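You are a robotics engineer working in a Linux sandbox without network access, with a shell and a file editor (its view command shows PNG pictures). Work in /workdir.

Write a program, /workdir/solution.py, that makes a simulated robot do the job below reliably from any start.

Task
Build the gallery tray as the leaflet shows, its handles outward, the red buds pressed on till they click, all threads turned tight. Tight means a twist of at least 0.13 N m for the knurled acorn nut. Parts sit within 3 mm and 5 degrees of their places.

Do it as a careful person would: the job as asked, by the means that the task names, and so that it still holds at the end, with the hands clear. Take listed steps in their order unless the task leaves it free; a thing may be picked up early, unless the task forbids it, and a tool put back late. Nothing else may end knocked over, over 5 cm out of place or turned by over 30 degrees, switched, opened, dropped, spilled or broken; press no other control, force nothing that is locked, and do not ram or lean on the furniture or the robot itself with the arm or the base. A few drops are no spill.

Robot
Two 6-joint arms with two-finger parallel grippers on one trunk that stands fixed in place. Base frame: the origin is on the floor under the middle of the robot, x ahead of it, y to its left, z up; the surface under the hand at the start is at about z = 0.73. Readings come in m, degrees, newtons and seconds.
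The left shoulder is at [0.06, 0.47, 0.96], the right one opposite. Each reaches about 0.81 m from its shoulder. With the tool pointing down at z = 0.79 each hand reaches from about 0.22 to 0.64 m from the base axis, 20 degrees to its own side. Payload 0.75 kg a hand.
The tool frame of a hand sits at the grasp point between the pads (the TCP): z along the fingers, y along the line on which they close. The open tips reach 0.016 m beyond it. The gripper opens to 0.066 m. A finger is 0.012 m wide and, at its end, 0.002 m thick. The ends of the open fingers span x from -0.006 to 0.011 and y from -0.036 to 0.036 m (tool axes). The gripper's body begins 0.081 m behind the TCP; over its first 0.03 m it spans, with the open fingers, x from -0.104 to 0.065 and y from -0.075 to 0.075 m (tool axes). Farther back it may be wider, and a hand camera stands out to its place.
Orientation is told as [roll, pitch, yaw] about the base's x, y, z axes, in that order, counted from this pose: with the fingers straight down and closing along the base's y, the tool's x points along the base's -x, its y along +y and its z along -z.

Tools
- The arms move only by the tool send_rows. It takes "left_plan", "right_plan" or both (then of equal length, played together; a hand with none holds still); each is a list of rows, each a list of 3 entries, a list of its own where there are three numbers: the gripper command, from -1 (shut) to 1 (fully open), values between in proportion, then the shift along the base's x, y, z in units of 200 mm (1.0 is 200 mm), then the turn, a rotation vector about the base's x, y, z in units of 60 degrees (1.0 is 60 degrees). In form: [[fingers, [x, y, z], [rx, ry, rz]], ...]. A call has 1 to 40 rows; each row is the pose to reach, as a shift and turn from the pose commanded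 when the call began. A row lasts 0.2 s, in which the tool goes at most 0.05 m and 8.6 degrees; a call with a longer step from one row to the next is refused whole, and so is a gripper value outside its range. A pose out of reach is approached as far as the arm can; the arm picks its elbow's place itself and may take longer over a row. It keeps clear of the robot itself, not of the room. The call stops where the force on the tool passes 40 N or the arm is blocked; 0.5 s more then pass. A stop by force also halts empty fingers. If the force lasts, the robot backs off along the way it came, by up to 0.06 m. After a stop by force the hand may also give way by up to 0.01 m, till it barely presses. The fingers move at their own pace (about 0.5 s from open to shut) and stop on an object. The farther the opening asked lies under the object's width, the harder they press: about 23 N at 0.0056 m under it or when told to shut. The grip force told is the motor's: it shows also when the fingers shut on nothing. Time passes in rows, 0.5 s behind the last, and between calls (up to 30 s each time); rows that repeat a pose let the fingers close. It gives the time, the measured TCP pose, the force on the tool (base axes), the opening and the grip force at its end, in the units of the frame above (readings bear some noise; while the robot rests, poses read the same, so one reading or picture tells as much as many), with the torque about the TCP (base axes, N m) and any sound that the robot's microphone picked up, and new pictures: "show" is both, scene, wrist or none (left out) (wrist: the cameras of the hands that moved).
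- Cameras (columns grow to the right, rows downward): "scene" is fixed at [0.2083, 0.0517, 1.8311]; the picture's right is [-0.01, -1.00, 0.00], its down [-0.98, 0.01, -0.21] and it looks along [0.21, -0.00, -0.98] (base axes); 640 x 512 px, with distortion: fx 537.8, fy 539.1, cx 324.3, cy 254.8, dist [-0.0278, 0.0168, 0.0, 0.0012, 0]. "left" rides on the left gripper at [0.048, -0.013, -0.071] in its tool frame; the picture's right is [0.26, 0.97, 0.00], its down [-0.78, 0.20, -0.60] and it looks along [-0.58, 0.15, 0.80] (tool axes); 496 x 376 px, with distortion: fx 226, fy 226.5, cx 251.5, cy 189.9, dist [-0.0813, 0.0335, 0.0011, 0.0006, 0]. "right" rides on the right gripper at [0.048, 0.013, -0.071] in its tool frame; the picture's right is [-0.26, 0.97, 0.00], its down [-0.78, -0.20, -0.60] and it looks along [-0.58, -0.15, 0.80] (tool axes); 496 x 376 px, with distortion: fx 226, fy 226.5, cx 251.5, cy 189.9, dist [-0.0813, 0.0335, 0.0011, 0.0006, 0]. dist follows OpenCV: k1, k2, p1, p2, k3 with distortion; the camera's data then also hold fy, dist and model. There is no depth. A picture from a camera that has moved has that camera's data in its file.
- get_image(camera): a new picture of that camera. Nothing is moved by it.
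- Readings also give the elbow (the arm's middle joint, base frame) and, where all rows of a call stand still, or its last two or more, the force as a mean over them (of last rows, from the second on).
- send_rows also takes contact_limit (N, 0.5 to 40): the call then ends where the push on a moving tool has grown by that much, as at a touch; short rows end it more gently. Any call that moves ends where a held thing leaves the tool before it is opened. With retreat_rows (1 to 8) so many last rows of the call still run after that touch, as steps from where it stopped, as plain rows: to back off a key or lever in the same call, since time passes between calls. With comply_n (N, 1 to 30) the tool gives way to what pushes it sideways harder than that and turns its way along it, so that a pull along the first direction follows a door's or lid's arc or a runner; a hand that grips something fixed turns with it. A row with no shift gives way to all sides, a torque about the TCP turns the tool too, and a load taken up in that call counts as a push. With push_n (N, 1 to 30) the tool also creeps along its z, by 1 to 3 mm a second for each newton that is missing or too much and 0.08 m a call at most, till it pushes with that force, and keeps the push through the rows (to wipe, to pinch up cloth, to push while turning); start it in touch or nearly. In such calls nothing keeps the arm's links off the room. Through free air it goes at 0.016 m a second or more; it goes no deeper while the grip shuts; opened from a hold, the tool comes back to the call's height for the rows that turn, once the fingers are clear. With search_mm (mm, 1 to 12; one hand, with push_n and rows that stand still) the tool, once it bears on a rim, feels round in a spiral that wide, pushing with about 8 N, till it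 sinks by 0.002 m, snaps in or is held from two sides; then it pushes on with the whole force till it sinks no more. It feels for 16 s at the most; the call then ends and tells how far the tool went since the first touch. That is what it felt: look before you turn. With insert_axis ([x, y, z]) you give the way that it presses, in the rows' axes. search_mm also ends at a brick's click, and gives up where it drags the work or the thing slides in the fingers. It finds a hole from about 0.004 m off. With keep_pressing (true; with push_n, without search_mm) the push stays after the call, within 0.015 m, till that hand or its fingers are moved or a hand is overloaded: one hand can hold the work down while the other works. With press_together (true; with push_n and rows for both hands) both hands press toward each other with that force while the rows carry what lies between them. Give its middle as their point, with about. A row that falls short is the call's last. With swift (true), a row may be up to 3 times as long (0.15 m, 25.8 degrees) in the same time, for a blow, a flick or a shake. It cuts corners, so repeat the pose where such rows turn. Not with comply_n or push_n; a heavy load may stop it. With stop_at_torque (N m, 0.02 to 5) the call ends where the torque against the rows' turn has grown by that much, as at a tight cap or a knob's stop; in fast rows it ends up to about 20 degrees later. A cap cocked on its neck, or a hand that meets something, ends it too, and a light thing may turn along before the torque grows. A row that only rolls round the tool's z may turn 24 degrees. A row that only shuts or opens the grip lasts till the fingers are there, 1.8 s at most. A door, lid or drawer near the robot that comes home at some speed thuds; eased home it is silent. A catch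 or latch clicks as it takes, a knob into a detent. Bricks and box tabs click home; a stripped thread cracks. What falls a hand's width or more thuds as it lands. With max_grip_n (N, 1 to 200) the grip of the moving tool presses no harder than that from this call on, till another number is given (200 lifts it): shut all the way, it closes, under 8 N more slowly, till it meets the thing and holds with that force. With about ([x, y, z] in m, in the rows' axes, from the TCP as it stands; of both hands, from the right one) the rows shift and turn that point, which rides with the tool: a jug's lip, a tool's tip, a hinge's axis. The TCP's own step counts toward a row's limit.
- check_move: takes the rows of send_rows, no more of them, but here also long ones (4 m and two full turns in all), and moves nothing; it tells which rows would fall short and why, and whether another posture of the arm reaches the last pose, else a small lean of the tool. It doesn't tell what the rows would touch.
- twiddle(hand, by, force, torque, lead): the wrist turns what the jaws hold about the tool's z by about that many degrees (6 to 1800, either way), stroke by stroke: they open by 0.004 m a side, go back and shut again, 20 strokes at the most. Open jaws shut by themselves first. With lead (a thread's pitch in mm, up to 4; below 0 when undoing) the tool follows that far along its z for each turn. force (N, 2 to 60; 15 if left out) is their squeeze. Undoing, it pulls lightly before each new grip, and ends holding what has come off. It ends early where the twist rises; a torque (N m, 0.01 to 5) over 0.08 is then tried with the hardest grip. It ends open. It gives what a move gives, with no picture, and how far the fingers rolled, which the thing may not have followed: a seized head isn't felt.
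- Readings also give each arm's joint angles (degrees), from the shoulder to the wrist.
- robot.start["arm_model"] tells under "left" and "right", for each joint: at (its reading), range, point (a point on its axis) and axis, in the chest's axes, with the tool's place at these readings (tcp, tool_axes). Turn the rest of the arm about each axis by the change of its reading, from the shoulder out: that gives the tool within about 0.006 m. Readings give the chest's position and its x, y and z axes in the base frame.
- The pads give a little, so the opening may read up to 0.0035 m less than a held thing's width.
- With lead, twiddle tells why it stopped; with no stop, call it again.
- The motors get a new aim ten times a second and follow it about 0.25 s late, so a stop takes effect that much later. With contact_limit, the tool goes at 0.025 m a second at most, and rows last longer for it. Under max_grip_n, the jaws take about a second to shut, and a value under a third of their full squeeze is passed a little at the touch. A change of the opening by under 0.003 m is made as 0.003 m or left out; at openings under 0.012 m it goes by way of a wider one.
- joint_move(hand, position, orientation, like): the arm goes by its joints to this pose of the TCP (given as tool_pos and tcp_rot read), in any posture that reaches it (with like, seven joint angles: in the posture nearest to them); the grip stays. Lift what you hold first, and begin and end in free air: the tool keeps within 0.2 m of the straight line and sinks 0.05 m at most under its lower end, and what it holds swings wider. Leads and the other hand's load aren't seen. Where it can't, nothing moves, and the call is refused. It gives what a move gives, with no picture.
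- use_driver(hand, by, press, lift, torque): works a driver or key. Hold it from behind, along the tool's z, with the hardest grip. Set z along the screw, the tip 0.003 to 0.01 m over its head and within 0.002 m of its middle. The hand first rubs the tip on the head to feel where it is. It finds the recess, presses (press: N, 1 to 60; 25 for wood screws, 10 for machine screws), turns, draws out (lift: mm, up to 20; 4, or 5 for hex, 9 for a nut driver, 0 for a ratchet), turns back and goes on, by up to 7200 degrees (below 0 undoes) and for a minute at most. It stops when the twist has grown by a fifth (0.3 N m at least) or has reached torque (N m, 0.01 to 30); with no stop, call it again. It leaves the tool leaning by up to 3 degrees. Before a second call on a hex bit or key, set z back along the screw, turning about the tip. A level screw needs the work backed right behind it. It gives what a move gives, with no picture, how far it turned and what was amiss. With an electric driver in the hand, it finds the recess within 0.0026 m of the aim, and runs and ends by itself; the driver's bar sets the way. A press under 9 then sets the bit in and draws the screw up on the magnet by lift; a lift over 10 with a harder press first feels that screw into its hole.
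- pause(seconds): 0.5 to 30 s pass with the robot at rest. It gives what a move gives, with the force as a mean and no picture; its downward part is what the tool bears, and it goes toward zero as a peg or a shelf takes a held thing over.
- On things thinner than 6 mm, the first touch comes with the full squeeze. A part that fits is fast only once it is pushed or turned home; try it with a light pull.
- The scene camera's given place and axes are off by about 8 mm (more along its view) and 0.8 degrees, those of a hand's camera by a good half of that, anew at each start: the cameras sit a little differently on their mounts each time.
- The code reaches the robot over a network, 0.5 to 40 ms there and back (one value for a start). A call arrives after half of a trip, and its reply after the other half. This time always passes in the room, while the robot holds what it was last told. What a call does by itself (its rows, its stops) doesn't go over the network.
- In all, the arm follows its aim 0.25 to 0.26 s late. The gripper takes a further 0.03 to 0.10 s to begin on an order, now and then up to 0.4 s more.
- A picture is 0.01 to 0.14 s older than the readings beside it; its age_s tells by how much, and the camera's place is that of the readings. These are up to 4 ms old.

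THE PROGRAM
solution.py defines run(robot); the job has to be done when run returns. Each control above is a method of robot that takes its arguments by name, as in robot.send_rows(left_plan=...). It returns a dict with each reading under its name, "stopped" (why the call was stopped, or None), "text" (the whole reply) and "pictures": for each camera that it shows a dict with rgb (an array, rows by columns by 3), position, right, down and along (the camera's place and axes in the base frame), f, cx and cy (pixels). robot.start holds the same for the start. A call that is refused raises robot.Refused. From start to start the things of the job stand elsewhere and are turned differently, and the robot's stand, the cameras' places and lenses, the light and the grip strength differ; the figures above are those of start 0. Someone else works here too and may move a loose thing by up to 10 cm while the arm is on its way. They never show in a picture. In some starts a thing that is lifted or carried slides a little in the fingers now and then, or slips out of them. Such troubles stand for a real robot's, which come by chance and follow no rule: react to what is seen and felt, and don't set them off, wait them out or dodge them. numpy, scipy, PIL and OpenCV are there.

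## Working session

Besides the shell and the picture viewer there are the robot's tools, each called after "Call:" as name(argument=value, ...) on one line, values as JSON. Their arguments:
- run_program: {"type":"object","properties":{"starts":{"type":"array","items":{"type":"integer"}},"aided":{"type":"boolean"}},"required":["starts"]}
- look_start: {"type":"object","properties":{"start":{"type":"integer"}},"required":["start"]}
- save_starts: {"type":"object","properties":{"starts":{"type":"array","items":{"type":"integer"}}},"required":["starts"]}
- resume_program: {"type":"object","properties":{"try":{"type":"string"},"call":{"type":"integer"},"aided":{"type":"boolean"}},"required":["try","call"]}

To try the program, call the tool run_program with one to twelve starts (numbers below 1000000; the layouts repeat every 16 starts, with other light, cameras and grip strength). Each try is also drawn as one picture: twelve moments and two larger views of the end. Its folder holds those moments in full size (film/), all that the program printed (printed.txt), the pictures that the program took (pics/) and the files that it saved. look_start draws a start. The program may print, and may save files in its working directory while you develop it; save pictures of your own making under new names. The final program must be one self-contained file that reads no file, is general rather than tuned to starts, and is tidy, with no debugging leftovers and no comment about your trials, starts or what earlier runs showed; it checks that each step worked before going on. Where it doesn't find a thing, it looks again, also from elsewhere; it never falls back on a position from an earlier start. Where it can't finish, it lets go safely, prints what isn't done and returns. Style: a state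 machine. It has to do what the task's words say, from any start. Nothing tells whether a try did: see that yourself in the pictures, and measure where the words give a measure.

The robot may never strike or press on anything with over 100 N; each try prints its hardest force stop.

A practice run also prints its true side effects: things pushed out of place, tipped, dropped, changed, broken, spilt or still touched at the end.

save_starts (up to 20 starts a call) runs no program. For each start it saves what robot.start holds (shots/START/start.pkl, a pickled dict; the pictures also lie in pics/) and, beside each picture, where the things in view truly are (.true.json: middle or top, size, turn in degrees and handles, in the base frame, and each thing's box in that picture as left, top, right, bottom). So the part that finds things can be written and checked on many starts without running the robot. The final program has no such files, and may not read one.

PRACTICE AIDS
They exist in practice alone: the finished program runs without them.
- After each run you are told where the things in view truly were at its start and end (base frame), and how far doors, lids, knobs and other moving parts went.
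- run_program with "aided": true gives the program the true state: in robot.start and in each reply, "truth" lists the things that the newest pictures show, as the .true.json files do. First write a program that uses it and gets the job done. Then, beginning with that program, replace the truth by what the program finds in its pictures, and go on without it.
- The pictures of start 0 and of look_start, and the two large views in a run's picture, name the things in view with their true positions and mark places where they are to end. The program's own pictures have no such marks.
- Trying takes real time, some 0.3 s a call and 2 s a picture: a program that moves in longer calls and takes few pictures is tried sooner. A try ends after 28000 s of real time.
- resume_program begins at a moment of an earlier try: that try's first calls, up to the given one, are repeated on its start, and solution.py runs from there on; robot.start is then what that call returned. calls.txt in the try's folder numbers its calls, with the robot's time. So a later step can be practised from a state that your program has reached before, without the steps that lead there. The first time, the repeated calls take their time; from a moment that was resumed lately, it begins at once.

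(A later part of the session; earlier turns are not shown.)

```bash
cd /workdir && cat src/g_work.py
```

```text
# ---------------------------------------------------------------- handling

class Worker:
    """What the hands do: look, fetch, put down, drag and mount. The left hand builds; the right one helps."""

    def __init__(self, robot):
        self.robot, self.world, self.segmenter = robot, World(), Segmenter()
        self.left, self.right = (Hand(robot, self.world, side) for side in ('left', 'right'))
        self.planner = Planner(self.world, self.left)
        self.views, self.parked, self.patches, self.unseen = [], set(), None, None

    @property
    def frame(self):
        frames = self.world.known('frame')
        if not frames:
            raise Setback('the frame is not where it was')
        return frames[0]

    def take_view(self, hand):
        picture = self.robot.get_image(camera=hand.side)['pictures'][hand.side]
        hand.read_camera(picture)
        return View(hand, picture, self.segmenter(picture['rgb']))

    def take_in(self, view):
        fits = self.world.observe(view)
        near = np.linalg.norm(self.patches - view.eye, axis=1) < .31
        self.unseen &= ~(near & view.shows(self.patches, 15) & (view.label_at(view.project(self.patches)) != FINGER))
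        self.views = self.views[-7:] + [view]
        return fits

    def look(self, hand, *watchers):
        """Takes in a picture of each hand; what the first one holds may have slid since the last."""
        if hand.held:
            self.check_hold(hand)
            self.loosen_hold(hand, .3, (.5, .4, .15) if hand.held.kind in DROOP else (.4, 1, .4))
        return [self.take_in(self.take_view(each)) for each in (hand, *watchers)][0]

    def loosen_hold(self, hand, shift, turns):
        hand.held.loosen(doubt_about(hand.R, hand.held.p - hand.p - hand.R @ TIP, (shift, shift / 3, shift), turns))

    def check_hold(self, hand):
        if hand.opening < max(hand.hold - 5.5 * MM, .4 * hand.hold):
            raise Setback(f'the {hand.held.kind} slipped out of the fingers')

    def survey(self):
        """Looks over the table with both hands, and learns the arms' errors from what they see."""
        views = []
        for hand in (self.right, self.left):
            self.use(hand)
            hand.set_grip(WIDE_OPEN)
            for x, y, z, yaw, pitch in ((.45, .1, .96, -25, 18), (.32, .06, .92, -20, 0), (.43, .22, .93, 5, 0),
                                        (.5, .24, .93, -80, 0), (.33, .36, .93, -5, 0), (.47, .36, .95, 65, 8)):
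                R = rot_z(-hand.sign * yaw * DEG) @ rot_y(-pitch * DEG) @ DOWN
                hand.go((R, np.array([x, -hand.sign * y + .04, z]), .04, False))
                views.append(self.take_view(hand))
        with self.world.looking_back():
            if not self.world.calibrate(views):
                raise Setback('the mat is nowhere to be seen')
            self.patches = self.planner.mat_grid(*(BOARD + [.08, .06]), .025)
            self.unseen = np.ones(len(self.patches), bool)
            for view in views:
                self.take_in(view)

    def search(self, found, near, sight=-UP):
        """Looks at one unseen patch of the table after another, from near on, till found() holds."""
        while self.unseen.any() and not found():
            open_ = self.patches[self.unseen]
            first = open_[np.linalg.norm(open_ - near, axis=1).argmin()]
            target = open_[np.linalg.norm(open_ - first, axis=1) < .09].mean(0)
            self.unseen &= np.linalg.norm(self.patches - first, axis=1) > .03
            for hand in sorted(self.world.hands, key=lambda h: norm(h.shoulder - target) + .1 * (h in self.parked)):
                pose = self.planner.viewpoint(hand, target, .23, self.skyline(), sight)
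                if pose:
                    self.use(hand)
                    hand.set_grip(WIDE_OPEN)
                    self.travel(hand, *pose)
                    self.look(hand)
                    with self.world.looking_back():
                        self.world.locate_missing(self.views)
                    break
        return found()

    def find(self, kind):
        """The loose parts of a kind; if none is known, the table is searched, twice over and from two sides."""
        for sight in (-UP, unit(np.array([-.4, .3, -1]))):
            if not self.world.loose(kind):
                self.unseen[:], self.views = True, []
                self.search(lambda: bool(self.world.loose(kind)), self.world.last_seen.get(kind, self.world.mat.p), sight)
        if not self.world.loose(kind):
            raise Stuck(f'no loose {kind} is to be found')
        return self.world.loose(kind)

    def skyline(self):
        """The height above which things can be carried."""
        tops = [t.cloud()[:, 2].max() for t in self.world.things if t.parent not in self.world.hands]
        return max(tops + [MAT_TOP + (.035 if self.world.known('frame') else .08)]) + .018

    def cruising_height(self, hand, R):
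        own = gripper_corners(WIDE_OPEN)
        if hand.held:
            own = np.r_[own, CLOUDS[hand.held.kind] @ hand.held.own_R.T + hand.held.own_p]
        return self.skyline() - (own @ R[2]).min() + .01 * bool(hand.held and hand.held.kind in DROOP)

    def close_to(self, hand, R, p, distance, angle):
        return norm((p - hand.p)[:2]) < distance and norm(turn_of(R @ hand.R.T)) < angle * DEG

    def travel(self, hand, R, p):
        """Goes up, over everything and down to a pose."""
        pace, legs = .022 if hand.held and hand.held.kind in DROOP else .04, []
        if not self.close_to(hand, R, p, .022, 22):
            high = max(self.cruising_height(hand, hand.R), self.cruising_height(hand, R))
            if hand.p[2] < high - 3 * MM:
                legs.append((hand.R, np.r_[hand.p[:2], high], .75 * pace))
            legs.append((R, np.r_[p[:2], max(high, p[2])], pace, False))
        if not legs or legs[-1][1][2] > p[2]:
            legs.append((R, p, .65 * pace))
        hand.go(*legs)

    def park(self, hand):
        if hand not in self.parked:
            self.travel(hand, DOWN, np.array([.31, .04 - hand.sign * .42, .95]))
            self.parked.add(hand)

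    def use(self, hand):
        self.park(self.left if hand is self.right else self.right)
        self.parked.discard(hand)

    def post_watcher(self, target, sweep):
        """Sets the right hand where it sees the target slantwise and stays clear of the points of sweep."""
        for distance in (.26, .3, .35, .4, .46):
            pose = self.planner.viewpoint(self.right, target, distance, self.skyline(), unit(np.array([.35, .7, -.55])),
                                          sweep)
            if pose:
                self.right.set_grip(WIDE_OPEN)
                self.travel(self.right, *pose)
                self.parked.discard(self.right)
                return [self.right]
        return []

    def grasp(self, thing, hands, grips, goals):
        """Goes to a thing, looks at it from close by and shuts the fingers on it; returns thing, hand and grip."""
        looked = None
        for _ in range(6):
            plan = self.planner.best_pick(thing, hands, grips(thing), goals(thing))
            if not plan:
                thing.failures += 1
                raise Setback(f'there is no way to take the {thing.kind}')
            _, hand, grip = plan
            cloud = thing.cloud()
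            top = cloud[np.linalg.norm((cloud - grip.pad)[:, :2], axis=1) < .045, 2].max()
            above = grip.p + UP * max(.025, top + .012 - (grip.p + grip.R @ TIP)[2])
            hand.set_grip(grip.width)
            if hand is looked and self.close_to(hand, grip.R, above, 7 * MM, 17):
                break
            self.use(hand)
            self.travel(hand, grip.R, above)
            self.look(hand)
            looked = hand
            if thing.lost:
                near = [t for t in self.world.loose(thing.kind) if norm(t.p - thing.p) < .04]
                if not near:
                    raise Setback(f'the {thing.kind} is not where it was')
                thing = near[0]
        else:
            thing.failures += 1
            raise Setback(f'the {thing.kind} cannot be made out')
        hand.settle(grip.R, np.r_[above[:2], min(above[2], hand.p[2])], 1.5 * MM, 1)
        hand.go((grip.R, grip.p + 4 * MM * UP, .012))
        hand.settle(grip.R, grip.p + 4 * MM * UP, .7 * MM, 2)
        hand.go((grip.R, grip.p - 1.5 * MM * UP * (thing.kind == 'plate'), .004), touching=True)
        hand.work_fingers(None)
        hand.hold = grip.hold
        if not max(grip.hold - 4.5 * MM, .45 * grip.hold) < hand.opening < grip.hold + 3.5 * MM:
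            thing.failures += 1
            thing.loosen(doubt(3, 1, 5, 10) if thing.kind in RADIUS else doubt(3, 1, .5, 2))
            hand.work_fingers(grip.width)
            raise Setback(f'the fingers did not close on the {thing.kind}')
        return thing, hand, grip

    def pick(self, thing, hands, mounting, goals):
        """Takes a thing and lifts it; returns the hand that holds it."""
        thing, hand, grip = self.grasp(thing, hands, lambda t: self.planner.grips(t, mounting), goals)
        R, p = hand.pose()
        sag = sagging(thing, grip)
        squared = sag @ swing(grip.closing, R[:, 1])
        pad = grip.pad - R[:, 1] * ((grip.pad - p) @ R[:, 1])
        origin = pad + squared @ (thing.p - grip.pad)
        turns = (1, 3, 3) if thing.kind in RADIUS else (5 if thing.kind == 'plate' else 2.5, 2, 1)
        thing.put(squared @ thing.R, origin, doubt_about(R, origin - pad, (.9, .25, .9), turns), hand)
        hand.held, hand.unladen = thing, hand.sag.copy()
        if thing.kind in DROOP:
            hand.go((sag.T @ R, pad + sag.T @ (p - pad) + .05 * UP, .008))
            self.look(hand)
        return hand

    def let_go(self, hand, spare, rise):
        """Opens the fingers by spare, leaves the thing where it is and rises; returns the thing."""
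        thing, hand.held = hand.held, None
        if thing:
            thing.put(*thing.pose(), doubt(1.5, 1.5, 4, 4) if thing.kind in RADIUS else doubt(2, 2.5, 1.5, 1))
        hand.work_fingers(min(hand.opening + spare, WIDE_OPEN))
        if thing and thing.kind in DROOP:
            hand.sag = hand.unladen
        hand.go((hand.R, hand.p + rise * UP, .015))
        return thing

    def put_down(self, hand, preference):
        thing = hand.held
        for attempt in range(4):
            goals = self.planner.free_places(thing, preference)
            _, R, p, index = self.planner.best_goal(hand, thing.own_R, thing.own_p, hand.opening, goals, hand.joints,
                                                    self.planner.obstacles(thing))
            if R is None:
                raise Setback(f'there is no place for the {thing.kind}')
            if attempt and self.close_to(hand, R, p, .022, 22):
                break
            self.travel(hand, R, p + UP * (.04 if thing.kind in DROOP else .022))
            self.look(hand)
        hand.settle(R, np.r_[p[:2], hand.p[2]], 3 * MM, 1)
        hand.go((R, p + 4 * MM * UP, .01))
        hand.go((R, p - UP * (6 if thing.kind == 'frame' else 2) * MM, .003), touching=True)
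        self.check_hold(hand)
        middle = thing.middle
        self.let_go(hand, goals.spare, .06 if thing.kind == 'frame' else .035)
        R = goals.Rs[index]
        if thing.kind in RADIUS and abs(R[2, 2]) > .8:
            thing.put(np.eye(3), np.r_[middle[:2], MAT_TOP], doubt(2.5, .5, 2, 2))
        else:
            thing.put(R, np.r_[thing.p[:2], goals.ps[index][2]], doubt(3, 1, 3, 3))
            self.look(hand)

    def transfer(self, things, preference):
        """Moves the one of these things that is moved most easily to a better place, standing up if it can be."""
        def goals(thing):
            return self.planner.free_places(thing, preference)

        plans = [(self.planner.best_pick(t, self.world.hands, self.planner.grips(t, False), goals(t)), t) for t in things]
        thing = min(plans, key=lambda entry: (entry[0][0] if entry[0] else 50) + entry[1].failures)[1]
        self.put_down(self.pick(thing, self.world.hands, False, goals), preference)

    def drag(self, plate, R, p):
        """Draws the frame, by the rim of the plate on it, to this pose."""
        frame, shift = self.frame, (p - self.frame.p) * [1, 1, 0]
        pinch = max(PINCHES['plate'], key=lambda entry: unit(plate.R @ (np.array(entry[0]) * [1, 1, 0])) @ shift)
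        _, hand, _ = self.grasp(plate, [self.left], lambda t: self.planner.large_grips(t, [pinch], (0, 15)),
                                lambda t: None)
        turned = swing(frame.R[:, 0], R[:, 0] * np.sign(R[:, 0] @ frame.R[:, 0]))
        tool, start = turned @ hand.R, hand.p + 1.5 * MM * UP
        way = (p + turned @ (start - frame.p) - start) * [1, 1, 0]
        out = unit(turned @ plate.R @ (np.array(pinch[0]) * [1, 1, 0]))
        for part in (.4, .7, 1) if norm(way) > .08 else (1,):
            before = hand.p
            hand.go((tool, start + way - (1 - part) * out * (way @ out), .012), touching=True)
            origin = frame.p + (hand.p - before) * [1, 1, 0]
            frame.put(frame.R, origin, doubt_about(np.eye(3), origin - hand.p, (2, 2, .5), (.3, .3, 4)))
            self.look(hand)
            if hand.opening < 1 * MM or frame.lost:
                break
        hand.relax()
        self.let_go(hand, 10 * MM, .06)
        frame.loosen(doubt(2, .3, .2, 1.5))
        self.inspect(frame.p, 2)

    def inspect(self, target, count):
        """Looks down on a place on the tray from several sides."""
        self.use(self.left)
        self.left.set_grip(WIDE_OPEN)
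        for angle in (-100, 20, 140)[:count]:
            pose = self.planner.viewpoint(self.left, target + .03 * UP, .22, self.skyline(),
                                          unit(.4 * level(angle * DEG) - UP))
            if pose:
                self.travel(self.left, *pose)
                self.look(self.left)

    def mount(self, seats, watchers=()):
        """Brings the part in the left hand over the studs of one of these seats and down on to it."""
        hand, thing, goals = self.left, self.left.held, self.planner.seat_goals(self.frame, seats)
        _, R, _, index = self.planner.best_goal(hand, thing.own_R, thing.own_p, hand.opening, goals, hand.joints,
                                                self.planner.obstacles(thing))
        if R is None:
            raise Setback(f'the {thing.kind} cannot be brought to its seat')
        fitting = Fitting(self, goals.seats[index], self.frame.R.T @ goals.Rs[index], watchers)
        if not fitting.engage():
            fitting.seat.failures += 1
            raise Setback(f'the {thing.kind} does not go on')
        hand.caught = True
        return fitting

    def attach(self, thing, seat):
        """From now on the thing rides on the frame."""
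        frame = self.frame
        R = max((frame.R @ R for R in seat.turns), key=lambda R: R[:, 0] @ thing.R[:, 0])
        spread = doubt(.4, .3, 1, 1) if thing.kind in RADIUS else doubt(.4, .3, .1, .4 if thing.kind == 'handle' else .15)
        thing.put(R, frame.p + frame.R @ seat.p, spread, frame)
        seat.part = thing

    def seated(self, thing, seat):
        """Whether a large part is seen to lie on its seat."""
        holes = (seat.holes @ thing.R.T + thing.p - self.frame.p) @ self.frame.R
        return any((abs(holes - seat.holes @ R.T - seat.p) < np.array([2.5, 2.5, 3]) * MM).all() for R in seat.turns)

    def free_hands(self):
        """After a setback: puts down what is held, or lets go of it where it is, and rises."""
        for hand in self.world.hands:
            if hand in self.parked:
                continue
            thing = hand.held
            try:
                if thing and not hand.caught:
                    self.check_hold(hand)
                    hand.go((hand.R, np.r_[hand.p[:2], max(hand.p[2], self.cruising_height(hand, hand.R))], .012))
                    self.put_down(hand, self.planner.handy(thing.kind))
            except Setback:
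                self.lower(hand)
            hand.caught = False
            self.let_go(hand, 7 * MM, np.clip(.9 - hand.p[2], .005, .07))

    def lower(self, hand):
        """Brings what the hand still holds down to whatever lies under it; what has fallen is forgotten."""
        thing = hand.held
        if not thing:
            return
        try:
            self.check_hold(hand)
        except Setback:
            self.world.forget(thing)
            hand.held, hand.sag = None, hand.unladen
            return
        cloud, others = thing.cloud(), self.planner.obstacles(thing)
        under = others[gap_map([cloud])(others) < 4 * MM, 2]
        drop = cloud[:, 2].min() - max(under.max(initial=0), self.world.floor_at(cloud).max())
        hand.go((hand.R, hand.p - max(drop, 0) * UP, .01), touching=True)


class Fitting:
    """The left hand with a part over its seat. turn is the part's turn there, or the tool's with a round part."""

    def __init__(self, worker, seat, turn_, watchers):
        self.worker, self.hand, self.thing, self.seat, self.turn = worker, worker.left, worker.left.held, seat, turn_
        self.watchers, self.round = watchers, seat.kind in RADIUS

    def aim(self, gap):
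        """The tool's pose with the part's underside this far (mm) above the studs' tops."""
        R, p = self.worker.frame.pose()
        tool = R @ self.turn if self.round else R @ self.turn @ self.thing.own_R.T
        return tool, p + R @ [*self.seat.p[:2], self.seat.top + gap * MM] - tool @ self.thing.own_p

    def offsets(self):
        """For each hole how far (mm) it lies beside and above the top of its stud."""
        R, p = self.worker.frame.pose()
        holes = (self.seat.holes @ self.thing.R.T + self.thing.p - p) @ R
        studs = self.seat.holes @ self.turn.T + self.seat.p
        tops = np.where(abs(studs[:, 0]) < .01, .0756, .078)
        return np.linalg.norm((holes - studs)[:, :2], axis=1) / MM, (holes[:, 2] - tops) / MM

    def look(self):
        self.worker.look(self.hand, *self.watchers)

    def centre(self, gap, tolerance, tries):
        self.hand.go((*self.aim(gap), .008))
        for _ in range(tries):
            if self.offsets()[0].max() > tolerance:
                self.hand.go((*self.aim(gap), .008))

    def engage(self):
        """Gets the part's holes over the studs' ends; returns whether it did."""
        for attempt in range(4):
            self.worker.travel(self.hand, *self.aim(28))
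            self.look()
            for gap in (12,) if self.round else (20, 12, 7):
                self.hand.go((*self.aim(gap), .01))
                self.look()
            if self.round and abs(self.thing.own_R[2, 2]) < np.cos(12 * DEG):
                raise Setback(f'the {self.thing.kind} has turned in the fingers')
            if (self.feel_in if self.seat.kind in ('nut', 'bud') else self.slip_on)(attempt):
                return True
            self.hand.go((self.hand.R, self.hand.p + .012 * UP, .008), touching=True)
            self.worker.loosen_hold(self.hand, .8, (2, 2, .5))
            self.worker.frame.loosen(doubt(.5, 0, 0, .2))
        return False

    def slip_on(self, attempt):
        """Lowers a part that the studs pass through."""
        depth = -7 if self.round else -9
        self.centre(3.5, .45 if self.round else .7, 3)
        self.hand.go((*self.aim(depth), .003), touching=True)
        for wiggled in (False, True):
            if wiggled:
                self.hand.wiggle(*self.aim(depth), (1.8 + .4 * attempt) * MM, 0 if self.round else .1 * MM * 18 / .112)
            if not self.round:
                self.worker.loosen_hold(self.hand, .5, (2, 1, .3))
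                self.look()
            if self.offsets()[1].max() < (-3.8 if self.round else -2.5):
                return True
        return False

    def height(self):
        return self.hand.chain(self.hand.joints)[1][2] / MM

    def feel_in(self, attempt):
        """Lowers a cap: it is on when it sinks deeper than where it bore on the stud's end beside its hole."""
        R, p = self.aim(3)
        beside = R[:, 1] * 3 * MM * (-1) ** attempt
        self.hand.go((R, p + beside, .008))
        self.hand.go((R, p + beside - 7 * MM * UP, .003), touching=True)
        bearing, level_ = self.height(), self.offsets()[1][0]
        self.centre(level_ + 2.5, .4, 3)
        self.hand.go((*self.aim(level_ - 5), .003), touching=True)
        if self.height() > bearing - 1.2:
            self.hand.wiggle(*self.aim(level_ - 5), (1.4 + .3 * attempt) * MM)
        self.top = level_
        return self.height() < bearing - 1.2

    def push_home(self):
        """Slides the part down the studs to its seat."""
        depth = (self.seat.p[2] - self.seat.top) / MM
        self.hand.go((*self.aim(depth + 2), .008), (*self.aim(depth - 2), .003), touching=True)
        if self.offsets()[1].min() > depth + 3:
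            self.hand.wiggle(*self.aim(depth - 3), 1.2 * MM)
```

```bash
cd /workdir && cat src/h_job.py
```

```text
# ---------------------------------------------------------------- the job

NUT_OPENING = 24.5 * MM
NUT_TOOL_HEIGHT = 18.7 * MM
TIGHT = .17


class Job:
    """The state machine. Each state does one piece of work, checks it and names the next state."""

    STEPS = ('baluster', 'rail', 'handle', 'nut', 'rosette', 'bud')
    PATIENCE = {'survey': 3, 'make_room': 22, 'plate': 6, 'draw': 14, 'baluster': 34, 'rail': 10, 'handle': 14,
                'nut': 34, 'rosette': 16, 'bud': 20, 'check': 4}

    def __init__(self, robot):
        self.worker, self.seats, self.state, self.visits = Worker(robot), tray_seats(), 'survey', Counter()
        self.world, self.planner, self.hand = self.worker.world, self.worker.planner, self.worker.left

    def run(self):
        try:
            while self.state != 'done':
                self.step()
        except Stuck as reason:
            print(f'Giving up: {reason}.')
        self.finish()

    def step(self):
        self.visits[self.state] += 1
        if self.visits[self.state] > self.PATIENCE[self.state]:
            raise Stuck(f'the step "{self.state}" does not work out')
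        try:
            if self.state != 'survey' and not self.world.known('frame'):
                self.worker.find('frame')
                self.state = 'draw' if self.seats[0].done else self.state
            self.state = self.assemble(self.state) if self.state in self.STEPS else getattr(self, self.state)()
        except Setback as setback:
            print(f'Setback in step "{self.state}": {setback}.')
            self.recover()

    def recover(self):
        for _ in range(3):
            try:
                return self.worker.free_hands()
            except Setback as setback:
                print(f'Setback while freeing the hands: {setback}.')

    def finish(self):
        if self.state != 'done':
            self.recover()
        for hand in self.world.hands:
            try:
                self.worker.park(hand)
            except Setback as setback:
                print(f'The {hand.side} hand could not be parked: {setback}.')
        missing = Counter(seat.kind for seat in self.seats if not seat.done)
        print('Not done: ' + ', '.join(f'{count} x {kind}' for kind, count in missing.items()) if missing else
              'The tray is built.')

    def open_seats(self, kind):
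        return [seat for seat in self.seats if seat.kind == kind and not seat.done]

    def survey(self):
        self.worker.survey()
        self.worker.search(lambda: all(len(self.world.known(kind)) >= count for kind, count in COUNT.items()),
                           self.world.mat.p)
        for rail in self.world.known('rail'):
            self.planner.kept_free['battens'] = rail.cloud()
        return 'make_room'

    def cleared(self, *poses):
        """Whether the way between these poses of the frame is free; if not, one thing is taken out of it."""
        self.planner.kept_free['way'] = way = self.planner.way(*poses)
        blockers = [thing for thing in self.planner.blockers(way) if thing.failures < 3]
        if blockers:
            kind = blockers[0].kind
            self.worker.transfer([thing for thing in blockers if thing.kind == kind], self.planner.handy(kind))
        return not blockers

    def make_room(self):
        """Sets the frame where it can take the plate, and clears the way on from there."""
        frame = self.worker.frame
        R, p = self.planner.staging_place(frame)
        if not self.cleared((R, p), self.planner.building_place((R, p))):
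            return 'make_room'
        if self.planner.takes_plate(frame):
            return 'plate'
        self.worker.transfer([frame], lambda axes, middles: 25 * np.linalg.norm(middles - p, axis=1)
                             + 4 * abs(axes[:, 0] @ R[:, 1]))
        self.worker.inspect(frame.p, 1)
        return 'make_room'

    def plate(self):
        if not self.planner.takes_plate(self.worker.frame):
            return 'make_room'
        self.mount_large('plate')
        return 'draw' if self.seats[0].done else 'plate'

    def draw(self):
        """Draws frame and plate to where the left hand reaches every stud from straight above."""
        frame = self.worker.frame
        if self.planner.workable(frame):
            self.planner.kept_free['way'] = self.planner.way(frame.pose())
            return self.STEPS[0]
        place = self.planner.building_place(frame.pose())
        if self.cleared(frame.pose(), place):
            self.worker.drag(self.seats[0].part, *place)
        return 'draw'

    def assemble(self, kind):
        if not self.open_seats(kind):
            return (*self.STEPS, 'check')[self.STEPS.index(kind) + 1]
        if not self.planner.workable(self.worker.frame):
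            return 'draw'
        unfinished = [seat for seat in self.open_seats(kind) if seat.part]
        if unfinished:
            (self.tighten if kind == 'nut' else self.press_on_top)(unfinished[0])
        else:
            (self.mount_small if kind in RADIUS else self.mount_large)(kind)
        return kind

    def ready_part(self, kind):
        """A part that the left hand can take and mount, and its goals; if there is none, one is moved nearer."""
        def goals(_):
            return self.planner.seat_goals(self.worker.frame, self.open_seats(kind))

        parts = self.worker.find(kind)
        plans = [(self.planner.best_pick(t, [self.hand], self.planner.grips(t, True), goals(t)), t) for t in parts]
        cost, part = min(((plan[0] + t.failures if plan else np.inf, t) for plan, t in plans), key=lambda e: e[0])
        if cost < 2.2 + .3 * self.visits[kind] / COUNT[kind] or kind == 'plate' and cost < np.inf:
            return part, goals
        self.worker.transfer(parts, self.planner.handy(kind))
        return None, None

    def note_seated(self, kind):
        for thing in self.world.loose(kind):
            for seat in self.open_seats(kind):
                if self.worker.seated(thing, seat):
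                    self.worker.attach(thing, seat)
                    return True
        return False

    def mount_large(self, kind):
        worker = self.worker
        worker.find(kind)
        if self.note_seated(kind):
            return
        part, goals = self.ready_part(kind)
        if not part:
            return
        worker.pick(part, [self.hand], True, goals)
        watchers = []
        if kind != 'handle':
            R, p = worker.frame.pose()
            sweep = np.concatenate([p + footprint('plate') @ R.T + z * UP for z in (.08, .12, .16, .2)])
            watchers = worker.post_watcher(p + .06 * UP, np.r_[sweep, sweep[-len(sweep) // 2:] - [.13, 0, -.05]])
        worker.mount(self.open_seats(kind), watchers).push_home()
        self.hand.caught = False
        worker.let_go(self.hand, 6 * MM, .06)
        worker.look(self.hand, *watchers)
        if not self.note_seated(kind):
            worker.inspect(part.p - .03 * UP, 2)
            if not self.note_seated(kind):
                raise Setback(f'the {kind} is not down on its seat')

    def mount_small(self, kind):
        part, goals = self.ready_part(kind)
        if not part:
            return
        hand, worker = self.hand, self.worker
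        worker.pick(part, [hand], True, goals)
        fitting = worker.mount(self.open_seats(kind))
        seat, part = fitting.seat, hand.held
        if kind == 'nut':
            seat.part = part
            hand.roll(hand.joints[5] + STROKE)
        elif kind == 'bud':
            seat.part = part
            seat.fast = any('snap' in hand.go((*fitting.aim(fitting.top - push), .003), touching=True)
                            for push in (17, 24))
        else:
            fitting.push_home()
        hand.relax()
        hand.held, hand.caught = None, False
        worker.attach(part, seat)
        if kind == 'nut':
            hand.work_fingers(NUT_OPENING)
            return self.tighten(seat)
        self.leave(seat)

    def leave(self, seat):
        """Lets go of a small part on its seat and checks from above that it is there."""
        self.worker.let_go(self.hand, 7 * MM, max(seat.top - seat.p[2], HEIGHT[seat.kind]) + .015)
        fit = self.worker.look(self.hand).get(seat.part)
        if fit and fit.size > 12 and fit.present < .15:
            self.world.forget(seat.part)
            seat.part, seat.fast = None, seat.kind not in ('nut', 'bud')
            raise Setback(f'the {seat.kind} is not on its stud')

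    def tighten(self, seat):
        """Turns a nut that is on its thread, stroke by stroke, till the twist shows it tight."""
        hand, frame = self.hand, self.worker.frame
        p = frame.p + frame.R @ seat.p + UP * NUT_TOOL_HEIGHT
        R = frame.R @ DOWN
        R = R @ rot_z(hand.solve(R, p)[5] - STROKE)
        hand.set_grip(NUT_OPENING)
        if norm(hand.p - p) > .012:
            self.worker.use(hand)
            self.worker.travel(hand, R, p + .03 * UP)
        free = 1.
        for stroke in range(13):
            hand.roll(hand.joints[5] - STROKE)
            if norm(hand.p - p) > 1 * MM:
                hand.go((R, p, .006), touching=True)
            hand.work_fingers(None)
            if hand.opening < 14 * MM:
                break
            stopped = hand.roll(hand.joints[5] + STROKE, stop_at_torque=.09)['stopped']
            free = min(free, .13 if stopped else max(hand.twist, .06))
            if stopped or hand.twist > free + .08:
                for _ in range(5):
                    hand.roll(8 * DEG, 3 * DEG)
                    seat.fast = hand.twist > free + TIGHT
                    if seat.fast or hand.joints[5] < -STROKE - 10 * DEG:
                        break
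                hand.relax()
            if seat.fast:
                break
            hand.work_fingers(NUT_OPENING)
        self.leave(seat)

    def press_on_top(self, seat):
        """Presses a bud that stands on its stud with the shut fingers till it clicks."""
        hand, frame = self.hand, self.worker.frame
        goals = self.planner.seat_goals(frame, [seat])
        own_p = TIP + UP * (HEIGHT['bud'] + 3 * MM)
        _, R, p, _ = self.planner.best_goal(hand, DOWN, own_p, 0, goals, hand.joints, np.zeros((0, 3)))
        if R is None:
            raise Setback('the bud is out of reach')
        self.worker.use(hand)
        hand.set_grip(None)
        self.worker.travel(hand, R, p + 5 * MM * UP)
        hand.settle(R, p + 4 * MM * UP, .5 * MM)
        seat.fast = any('snap' in hand.go((R, p - push * MM * UP, .003), touching=True) for push in (16, 24, 31))
        hand.go((R, p + 6 * MM * UP, .008))
        hand.set_grip(.03)
        self.leave(seat)

    def check(self):
        self.worker.inspect(self.worker.frame.p + .03 * UP, 2)
        return 'done'


def run(robot):
    Job(robot).run()
```

```bash
cd /workdir && cat o2.py && cat o1.py | head -30 && cat l4.py && cat solution.py | head -20 && ls v | head -80 && ls runs
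```

```text
import os;os.environ['OMP_NUM_THREADS']=os.environ['OPENBLAS_NUM_THREADS']='1'
from o1 import *
NAME={'frame':'frame','plate':'plate','rail':'rail','handle':'handle','baluster':'balu','nut':'knur','rosette':'rose','bud':'enam'}
def draw(world,view,rgb,fits={},z=1):
    im=cv2.resize(rgb[...,::-1],None,fx=z,fy=z,interpolation=cv2.INTER_CUBIC).copy();world.enter(view)
    for t in view.hand.fingers+[world.mat]+world.known():
        if t.kind in RADIUS and not view.shows(t.middle,-10): continue
        o=view.outline(t.model(),world.models(view,t),.6)
        if o is None: continue
        px=(view.project(o.points@t.R.T+t.p)+.5)*z-.5;f=fits.get(t);col=(0,255,0) if f is None or f.share>.7 else (0,255,255) if f.share>.5 else (0,0,255)
        for u in np.round(px).astype(int): im[u[1]:u[1]+1+(z>2),u[0]:u[0]+1+(z>2)]=col
    return im
def compare(world,truth):
    out=[]
    for t in world.known():
        c=t.p+t.R@((CLOUDS[t.kind].min(0)+CLOUDS[t.kind].max(0))/2);L=[u for u in truth if NAME[t.kind] in u['name']]
        if L:
            u=min(L,key=lambda u:norm(u['centre']-c));d=(c-u['centre'])*1e3
            if norm(d)<30: out.append(f"{t.kind[:4]}{np.round(d,1)} t{tilt_of(t.R)/DEG:.0f}/{u['tilt']:.0f}");continue
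        out.append(f'{t.kind[:4]}?{np.round(c*1e3)} t{tilt_of(t.R)/DEG:.0f}')
    return ' | '.join(out)

def one(run,verbose=True):
    L=pickle.load(open(f'runs/{run}/log.pkl','rb'));P=[e for e in L if e[0]=='pic' and e[1]!='scene']
    first={h:next(e for e in P if e[1]==h) for h in('left','right')}
    world=World();H={}
    for h in first:
        e=first[h];H[h]=Hand(types.SimpleNamespace(start=dict(e[4],pictures=e[3]['pictures'])),world,h)
    def mk(e): H[e[1]].read(e[4]);p=e[3]['pictures'][e[1]];return View(H[e[1]],p,seg(p['rgb']))
    hi=sorted(P,key=lambda e:-e[4][e[1]+'_tool_pos'][2]);S=[e for e in hi if e[1]=='left'][:6]+[e for e in hi if e[1]=='right'][:6]
    V=[mk(e) for e in S];world.calibrate(V)
    O=pickle.load(open('v/off.pkl','rb'));n=int(run.split('start')[1])
    def rep():
        for h in H: print(' ',h[0],(H[h].errors[:6]-O[n,h][0][:6])/DEG,(H[h].errors[6:9]-O[n,h][0][6:])*1e3,(H[h].camera.own_p-O[n,h][1][1])*1e3,end='')
        print()
    print(run,end='')
    truth=[u for e in S for u in e[3]['truth']];ims=[]
    for v,e in zip(V,S):
        F=world.observe(v)
        if verbose: ims.append(draw(world,v,e[3]['pictures'][e[1]]['rgb'],F))
    rep();print('  ',{k:len(world.known(k)) for k in COUNT if len(world.known(k))!=COUNT[k]})
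    if verbose: print(compare(world,truth));mont.mont(ims,4,'v/m.png')
    return world,H,P,mk
if __name__=='__main__':
    np.set_printoptions(precision=1)
    for r in sys.argv[1:]: one(os.path.basename(r),len(sys.argv)==2)
"""offline replay of logged pictures through the world filter"""
import sys,pickle,time,numpy as np,cv2,types,mont
from core import *
np.set_printoptions(linewidth=200,suppress=True,precision=2)
PAL=np.array([[0,0,0],[60,60,60],[0,90,0],[255,220,150],[160,120,60],[255,0,255],[120,40,40],[255,140,0],[255,255,0],[150,150,0],[180,220,255],[70,100,160],[0,200,200],[0,0,255],[255,255,255],[255,170,200],[150,70,120],[0,255,0],[0,140,90],[200,255,120],[255,0,0],[130,0,60],[90,0,160]],'u1')
seg=Segmenter()
if __name__=='__main__':
    import glob;rng=np.random.default_rng(int(sys.argv[1]));F=sorted(glob.glob(sys.argv[2] if len(sys.argv)>2 else 'ds/*.npy'));ims=[]
    for f in rng.choice(F,4):
        a=np.load(f);t=time.time();s=seg(a[...,:3]);print(f,time.time()-t);L=cv2.resize(s,None,fx=2,fy=2).argmax(2);lab=np.r_[PAL,np.full((233,3),128,'u1')][a[...,3]];ims+=[a[...,2::-1],PAL[L][...,::-1],lab[...,::-1]]
    mont.mont(ims,3,'v/m.png')
from l1 import *
from scipy.optimize import minimize
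def red(c):
    g=c.rgb.astype('f4')+8;return (g[...,0]>1.55*g[...,1])&(g[...,0]>60)&(abs(g[...,1]-g[...,2])<.16*g[...,1]+3)
def fixbud(P,o):
    ce=o.p+o.R[:,2]*.01;V=[c for c in best_views(P,ce,o.views,12) if c.q[0]>.55][:8];D=[]
    for c in V:
        u=c.proj(ce);r=226/((ce-c.c)@c.R[:,2])*.022;v,w=np.mgrid[-1:1:30j,-1:1:30j];uv=np.stack([u[0]+w*r,u[1]+v*r],-1).astype('f4')
        m=cv2.remap(cv2.morphologyEx(red(c).astype('u1'),cv2.MORPH_CLOSE,np.ones((5,5))).astype('f4'),uv,None,cv2.INTER_LINEAR).ravel()
        if m.mean()>.04: D.append((c.c,unit(c.rays(uv.reshape(-1,2))),m))
    if not D: return 0
    def pose(x,t): R=turn(level(x[2])*t);return R,np.r_[ce[:2]+x[:2]*.01,ce[2]+x[3]*.01]-R[:,2]*.01
    def cost(x,t):
        T=[('bud',*pose(x,t))];s=0
        for e,r,m in D: a=cast(M,T,e,r)[2]>=0;s+=(a*m).sum()/np.maximum(a,m).sum()
        return -s/len(D)+x[3]**2*.5
    x0=minimize(lambda x:cost(np.r_[x,0,0],.8),[0,0],method='Nelder-Mead',options=dict(initial_simplex=[[0,0],[.3,0],[0,.3]],maxfev=25)).x
    C=sorted([(cost(np.r_[x0,a,0],t),a,t) for a,t in [(a*DEG,90*DEG) for a in range(0,360,20)]+[(0,0)]])[:3];best=(0,)
    for _,a,t in C:
        x=np.r_[x0,a,0];r=minimize(lambda x:cost(x[:4],x[4]),np.r_[x,t],method='Nelder-Mead',options=dict(initial_simplex=np.r_[x,t]+np.r_[np.zeros((1,5)),np.diag([.1,.1,.2,.05,.1])],maxfev=90))
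        if r.fun<best[0]: best=(r.fun,r.x)
    o.R,o.p=pose(best[1][:4],best[1][4]);o.R0,o.p0=o.R.copy(),o.p.copy();print('   bud',round(best[0],2),round(best[1][4]/DEG),round(ce[2]+best[1][3]*.01,4),len(D));return -best[0]
def finish(M,c,T,nb,bad=()):
    """label with ignore regions; T includes fingers at the end; nb = number of non-finger things"""
    r=allrays(c)@c.R.T;d,L,W=[a.reshape(376,496) for a in cast(M,T,c.c,r)];L=L.astype('u1');tip=(L==FINGER)&(((c.c+r.reshape(376,496,3)*d[...,None]-T[-1][2])@T[-1][1][:,2])>-.012)
    near=cv2.dilate(tip.astype('u1'),np.ones((13,13)))>0;rear=cv2.dilate(((L==FINGER)&~tip).astype('u1'),np.ones((9,9)))>0
    held=(d<.125)&(L!=FINGER)&(W>=0)
    for i in bad:
        m=(W==i).astype('u1')
        if T[i][0] in('mat','plate','frame','rail'): m=cv2.morphologyEx(m,cv2.MORPH_GRADIENT,np.ones((3,3)))
        L[(cv2.dilate(m,np.ones((15,15)))>0)&(L!=FINGER)]=255
    L[(c.fm==1)&(~near|rear)&(L!=FINGER)]=255;L[(c.fm==2)&(~near|rear)&~held]=FINGER;L[(c.fm==2)&(~near|rear)&held]=255
    L[(L==FINGER)&(c.rgb.max(2)>120)&(cv2.erode((L==FINGER).astype('u1'),np.ones((5,5)))>0)&(c.rgb.max(2).astype(int)-c.rgb.min(2)>40)]=255
    return L,W
def tight(M,c,T,idx,sp=.0006,sr=.004):
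    prep(c);T=list(T);q={}
    for Lw in(2.5,1.5):
        for i,Pl,n,k,K in samples(M,c,T,idx,c.fm):
            kind,R,p=T[i]
            if len(Pl)<4: continue
            Pw=Pl@R.T+p;off,w=match(c,Pw,n,Lw);q[i]=(((w>0)&(abs(off)<.9)).mean(),len(w));w=w/(1+(off/(.35*Lw))**2);g=grad(c,Pw,n);J=np.c_[g,np.cross(Pw-p,g)]
            x=np.linalg.solve(J.T@(J*w[:,None])*.5+np.diag(np.r_[[1/sp]*3,[1/(sr if kind in('mat','frame','plate','rail') else .03)]*3]**2),J.T@(w*off)*.5);T[i]=(kind,turn(x[3:])@R,p+x[:3])
    drop(c);return T,q
def store(name,c,L):
    os.makedirs('ds',exist_ok=True);np.save(f'ds/{name}.npy',np.dstack([c.rgb,L]))
if __name__=='__main__':
  for f in sys.argv[1:]:
    P,Is=pickle.load(open(f,'rb'));run=f[3:-4]
    for o in Is:
        o.bad=False
        if o.kind=='bud': o.bad=fixbud(P,o)<.72;o.sr=.02
    ba(P,Is,(2,1.5));save(run,P,Is);n=0
    for c in P:
        if c.q[0]<.45 or c.q[1]<50: continue
        Ob,T=scene(c,Is);T,q=tight(M,c,T,range(len(Ob)))
        bad=[i for i,o in enumerate(Ob) if o.bad or q.get(i,(1,0))[0]<{'mat':.3,'plate':.3,'frame':.4,'baluster':.42}.get(o.kind,.5)]
        L,W=finish(M,c,T,len(Ob),bad);r=cv2.erode((red(c)&(c.rgb[...,0]>2*c.rgb[...,1].astype(int))&((L==MAT)|(L==OTHER))).astype('u1'),np.ones((3,3)));L[(cv2.dilate(r,np.ones((9,9)))>0)&(L!=FINGER)&(L!=BUD_SIDE)]=255
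        store(f'{run}_{c.i}',c,L);n+=1
    print(run,n,flush=True)
import sys; sys.path.insert(0,'/workdir')
from xp import *
def run(robot):
    b,a,r=setup(robot);h='left';R=T(-45)
    a.fingers(.033);a.line(a.R,a.p+[0,0,.05]);a.line(R,[.39,.30,.84]);n=truth(b,'bud',[.39,.3],h)
    c=np.array(n['centre']) if n else np.array([.39,.30,.75])
    p=np.r_[c[:2],.7585];a.line(R,p+[0,0,.025]);a.settle(R,p+[0,0,.025]);b.pic(h);a.line(R,p,.008);st(a,'down');a.fingers();st(a,'shut');n=truth(b,'bud',c,h)
    a.line(R,p+[0,0,.11]);S=np.array([.466,.046,.8155]);p=S+[0,0,.018+.004];a.line(R,p+[0,0,.02]);a.settle(R,p,.0005,3)
    f=truth(b,'frame',S,h);S[:2]=np.array(f['centre'][:2])+[-.072,0]
    for k in range(3):
        n=truth(b,'bud',S,h)
        if not n: break
        e=S-np.array(n['centre'])+[0,0,.013];print(e*1e3)
        if abs(e[:2]).max()<.0006: break
        a.line(R,a.p+e)
    p=a.p
    for dz in (5,8,11,14,18,22,26):
        a.line(R,p-[0,0,dz*MM],.003);st(a,'dz %d'%dz);said(b);truth(b,'bud',S,h)
        if 'click' in b.last['text']: break
    b.save()
003_start0.pkl
004_start16.pkl
004_start17.pkl
004_start18.pkl
004_start19.pkl
005_start20.pkl
005_start21.pkl
005_start22.pkl
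005_start23.pkl
005_start24.pkl
005_start25.pkl
005_start26.pkl
005_start27.pkl
005_start28.pkl
005_start29.pkl
005_start30.pkl
005_start31.pkl
G.pkl
L003_start0.pkl
L004_start16.pkl
L004_start17.pkl
L004_start18.pkl
L004_start19.pkl
L005_start20.pkl
L005_start21.pkl
L005_start22.pkl
L005_start23.pkl
L005_start24.pkl
L005_start25.pkl
L005_start26.pkl
L005_start27.pkl
L005_start28.pkl
L005_start29.pkl
L005_start30.pkl
L005_start31.pkl
a.png
a.txt
arm.pkl
b.png
b.txt
ba.pkl
c.png
current
m.png
off.pkl
t4a.txt
t4b.txt
tr1.txt
w1.pkl
002_start1
003_start0
004_start16
004_start17
004_start18
004_start19
005_start20
005_start21
005_start22
005_start23
005_start24
005_start25
005_start26
005_start27
005_start28
005_start29
005_start30
005_start31
006_start0
007_start0
008_start0
009_start0
010_start16
011_start16
012_start16
013_start16
014_start16
015_start16
016_start16
017_start16
018_start16
019_start16
020_start16
021_start16
022_start16
```

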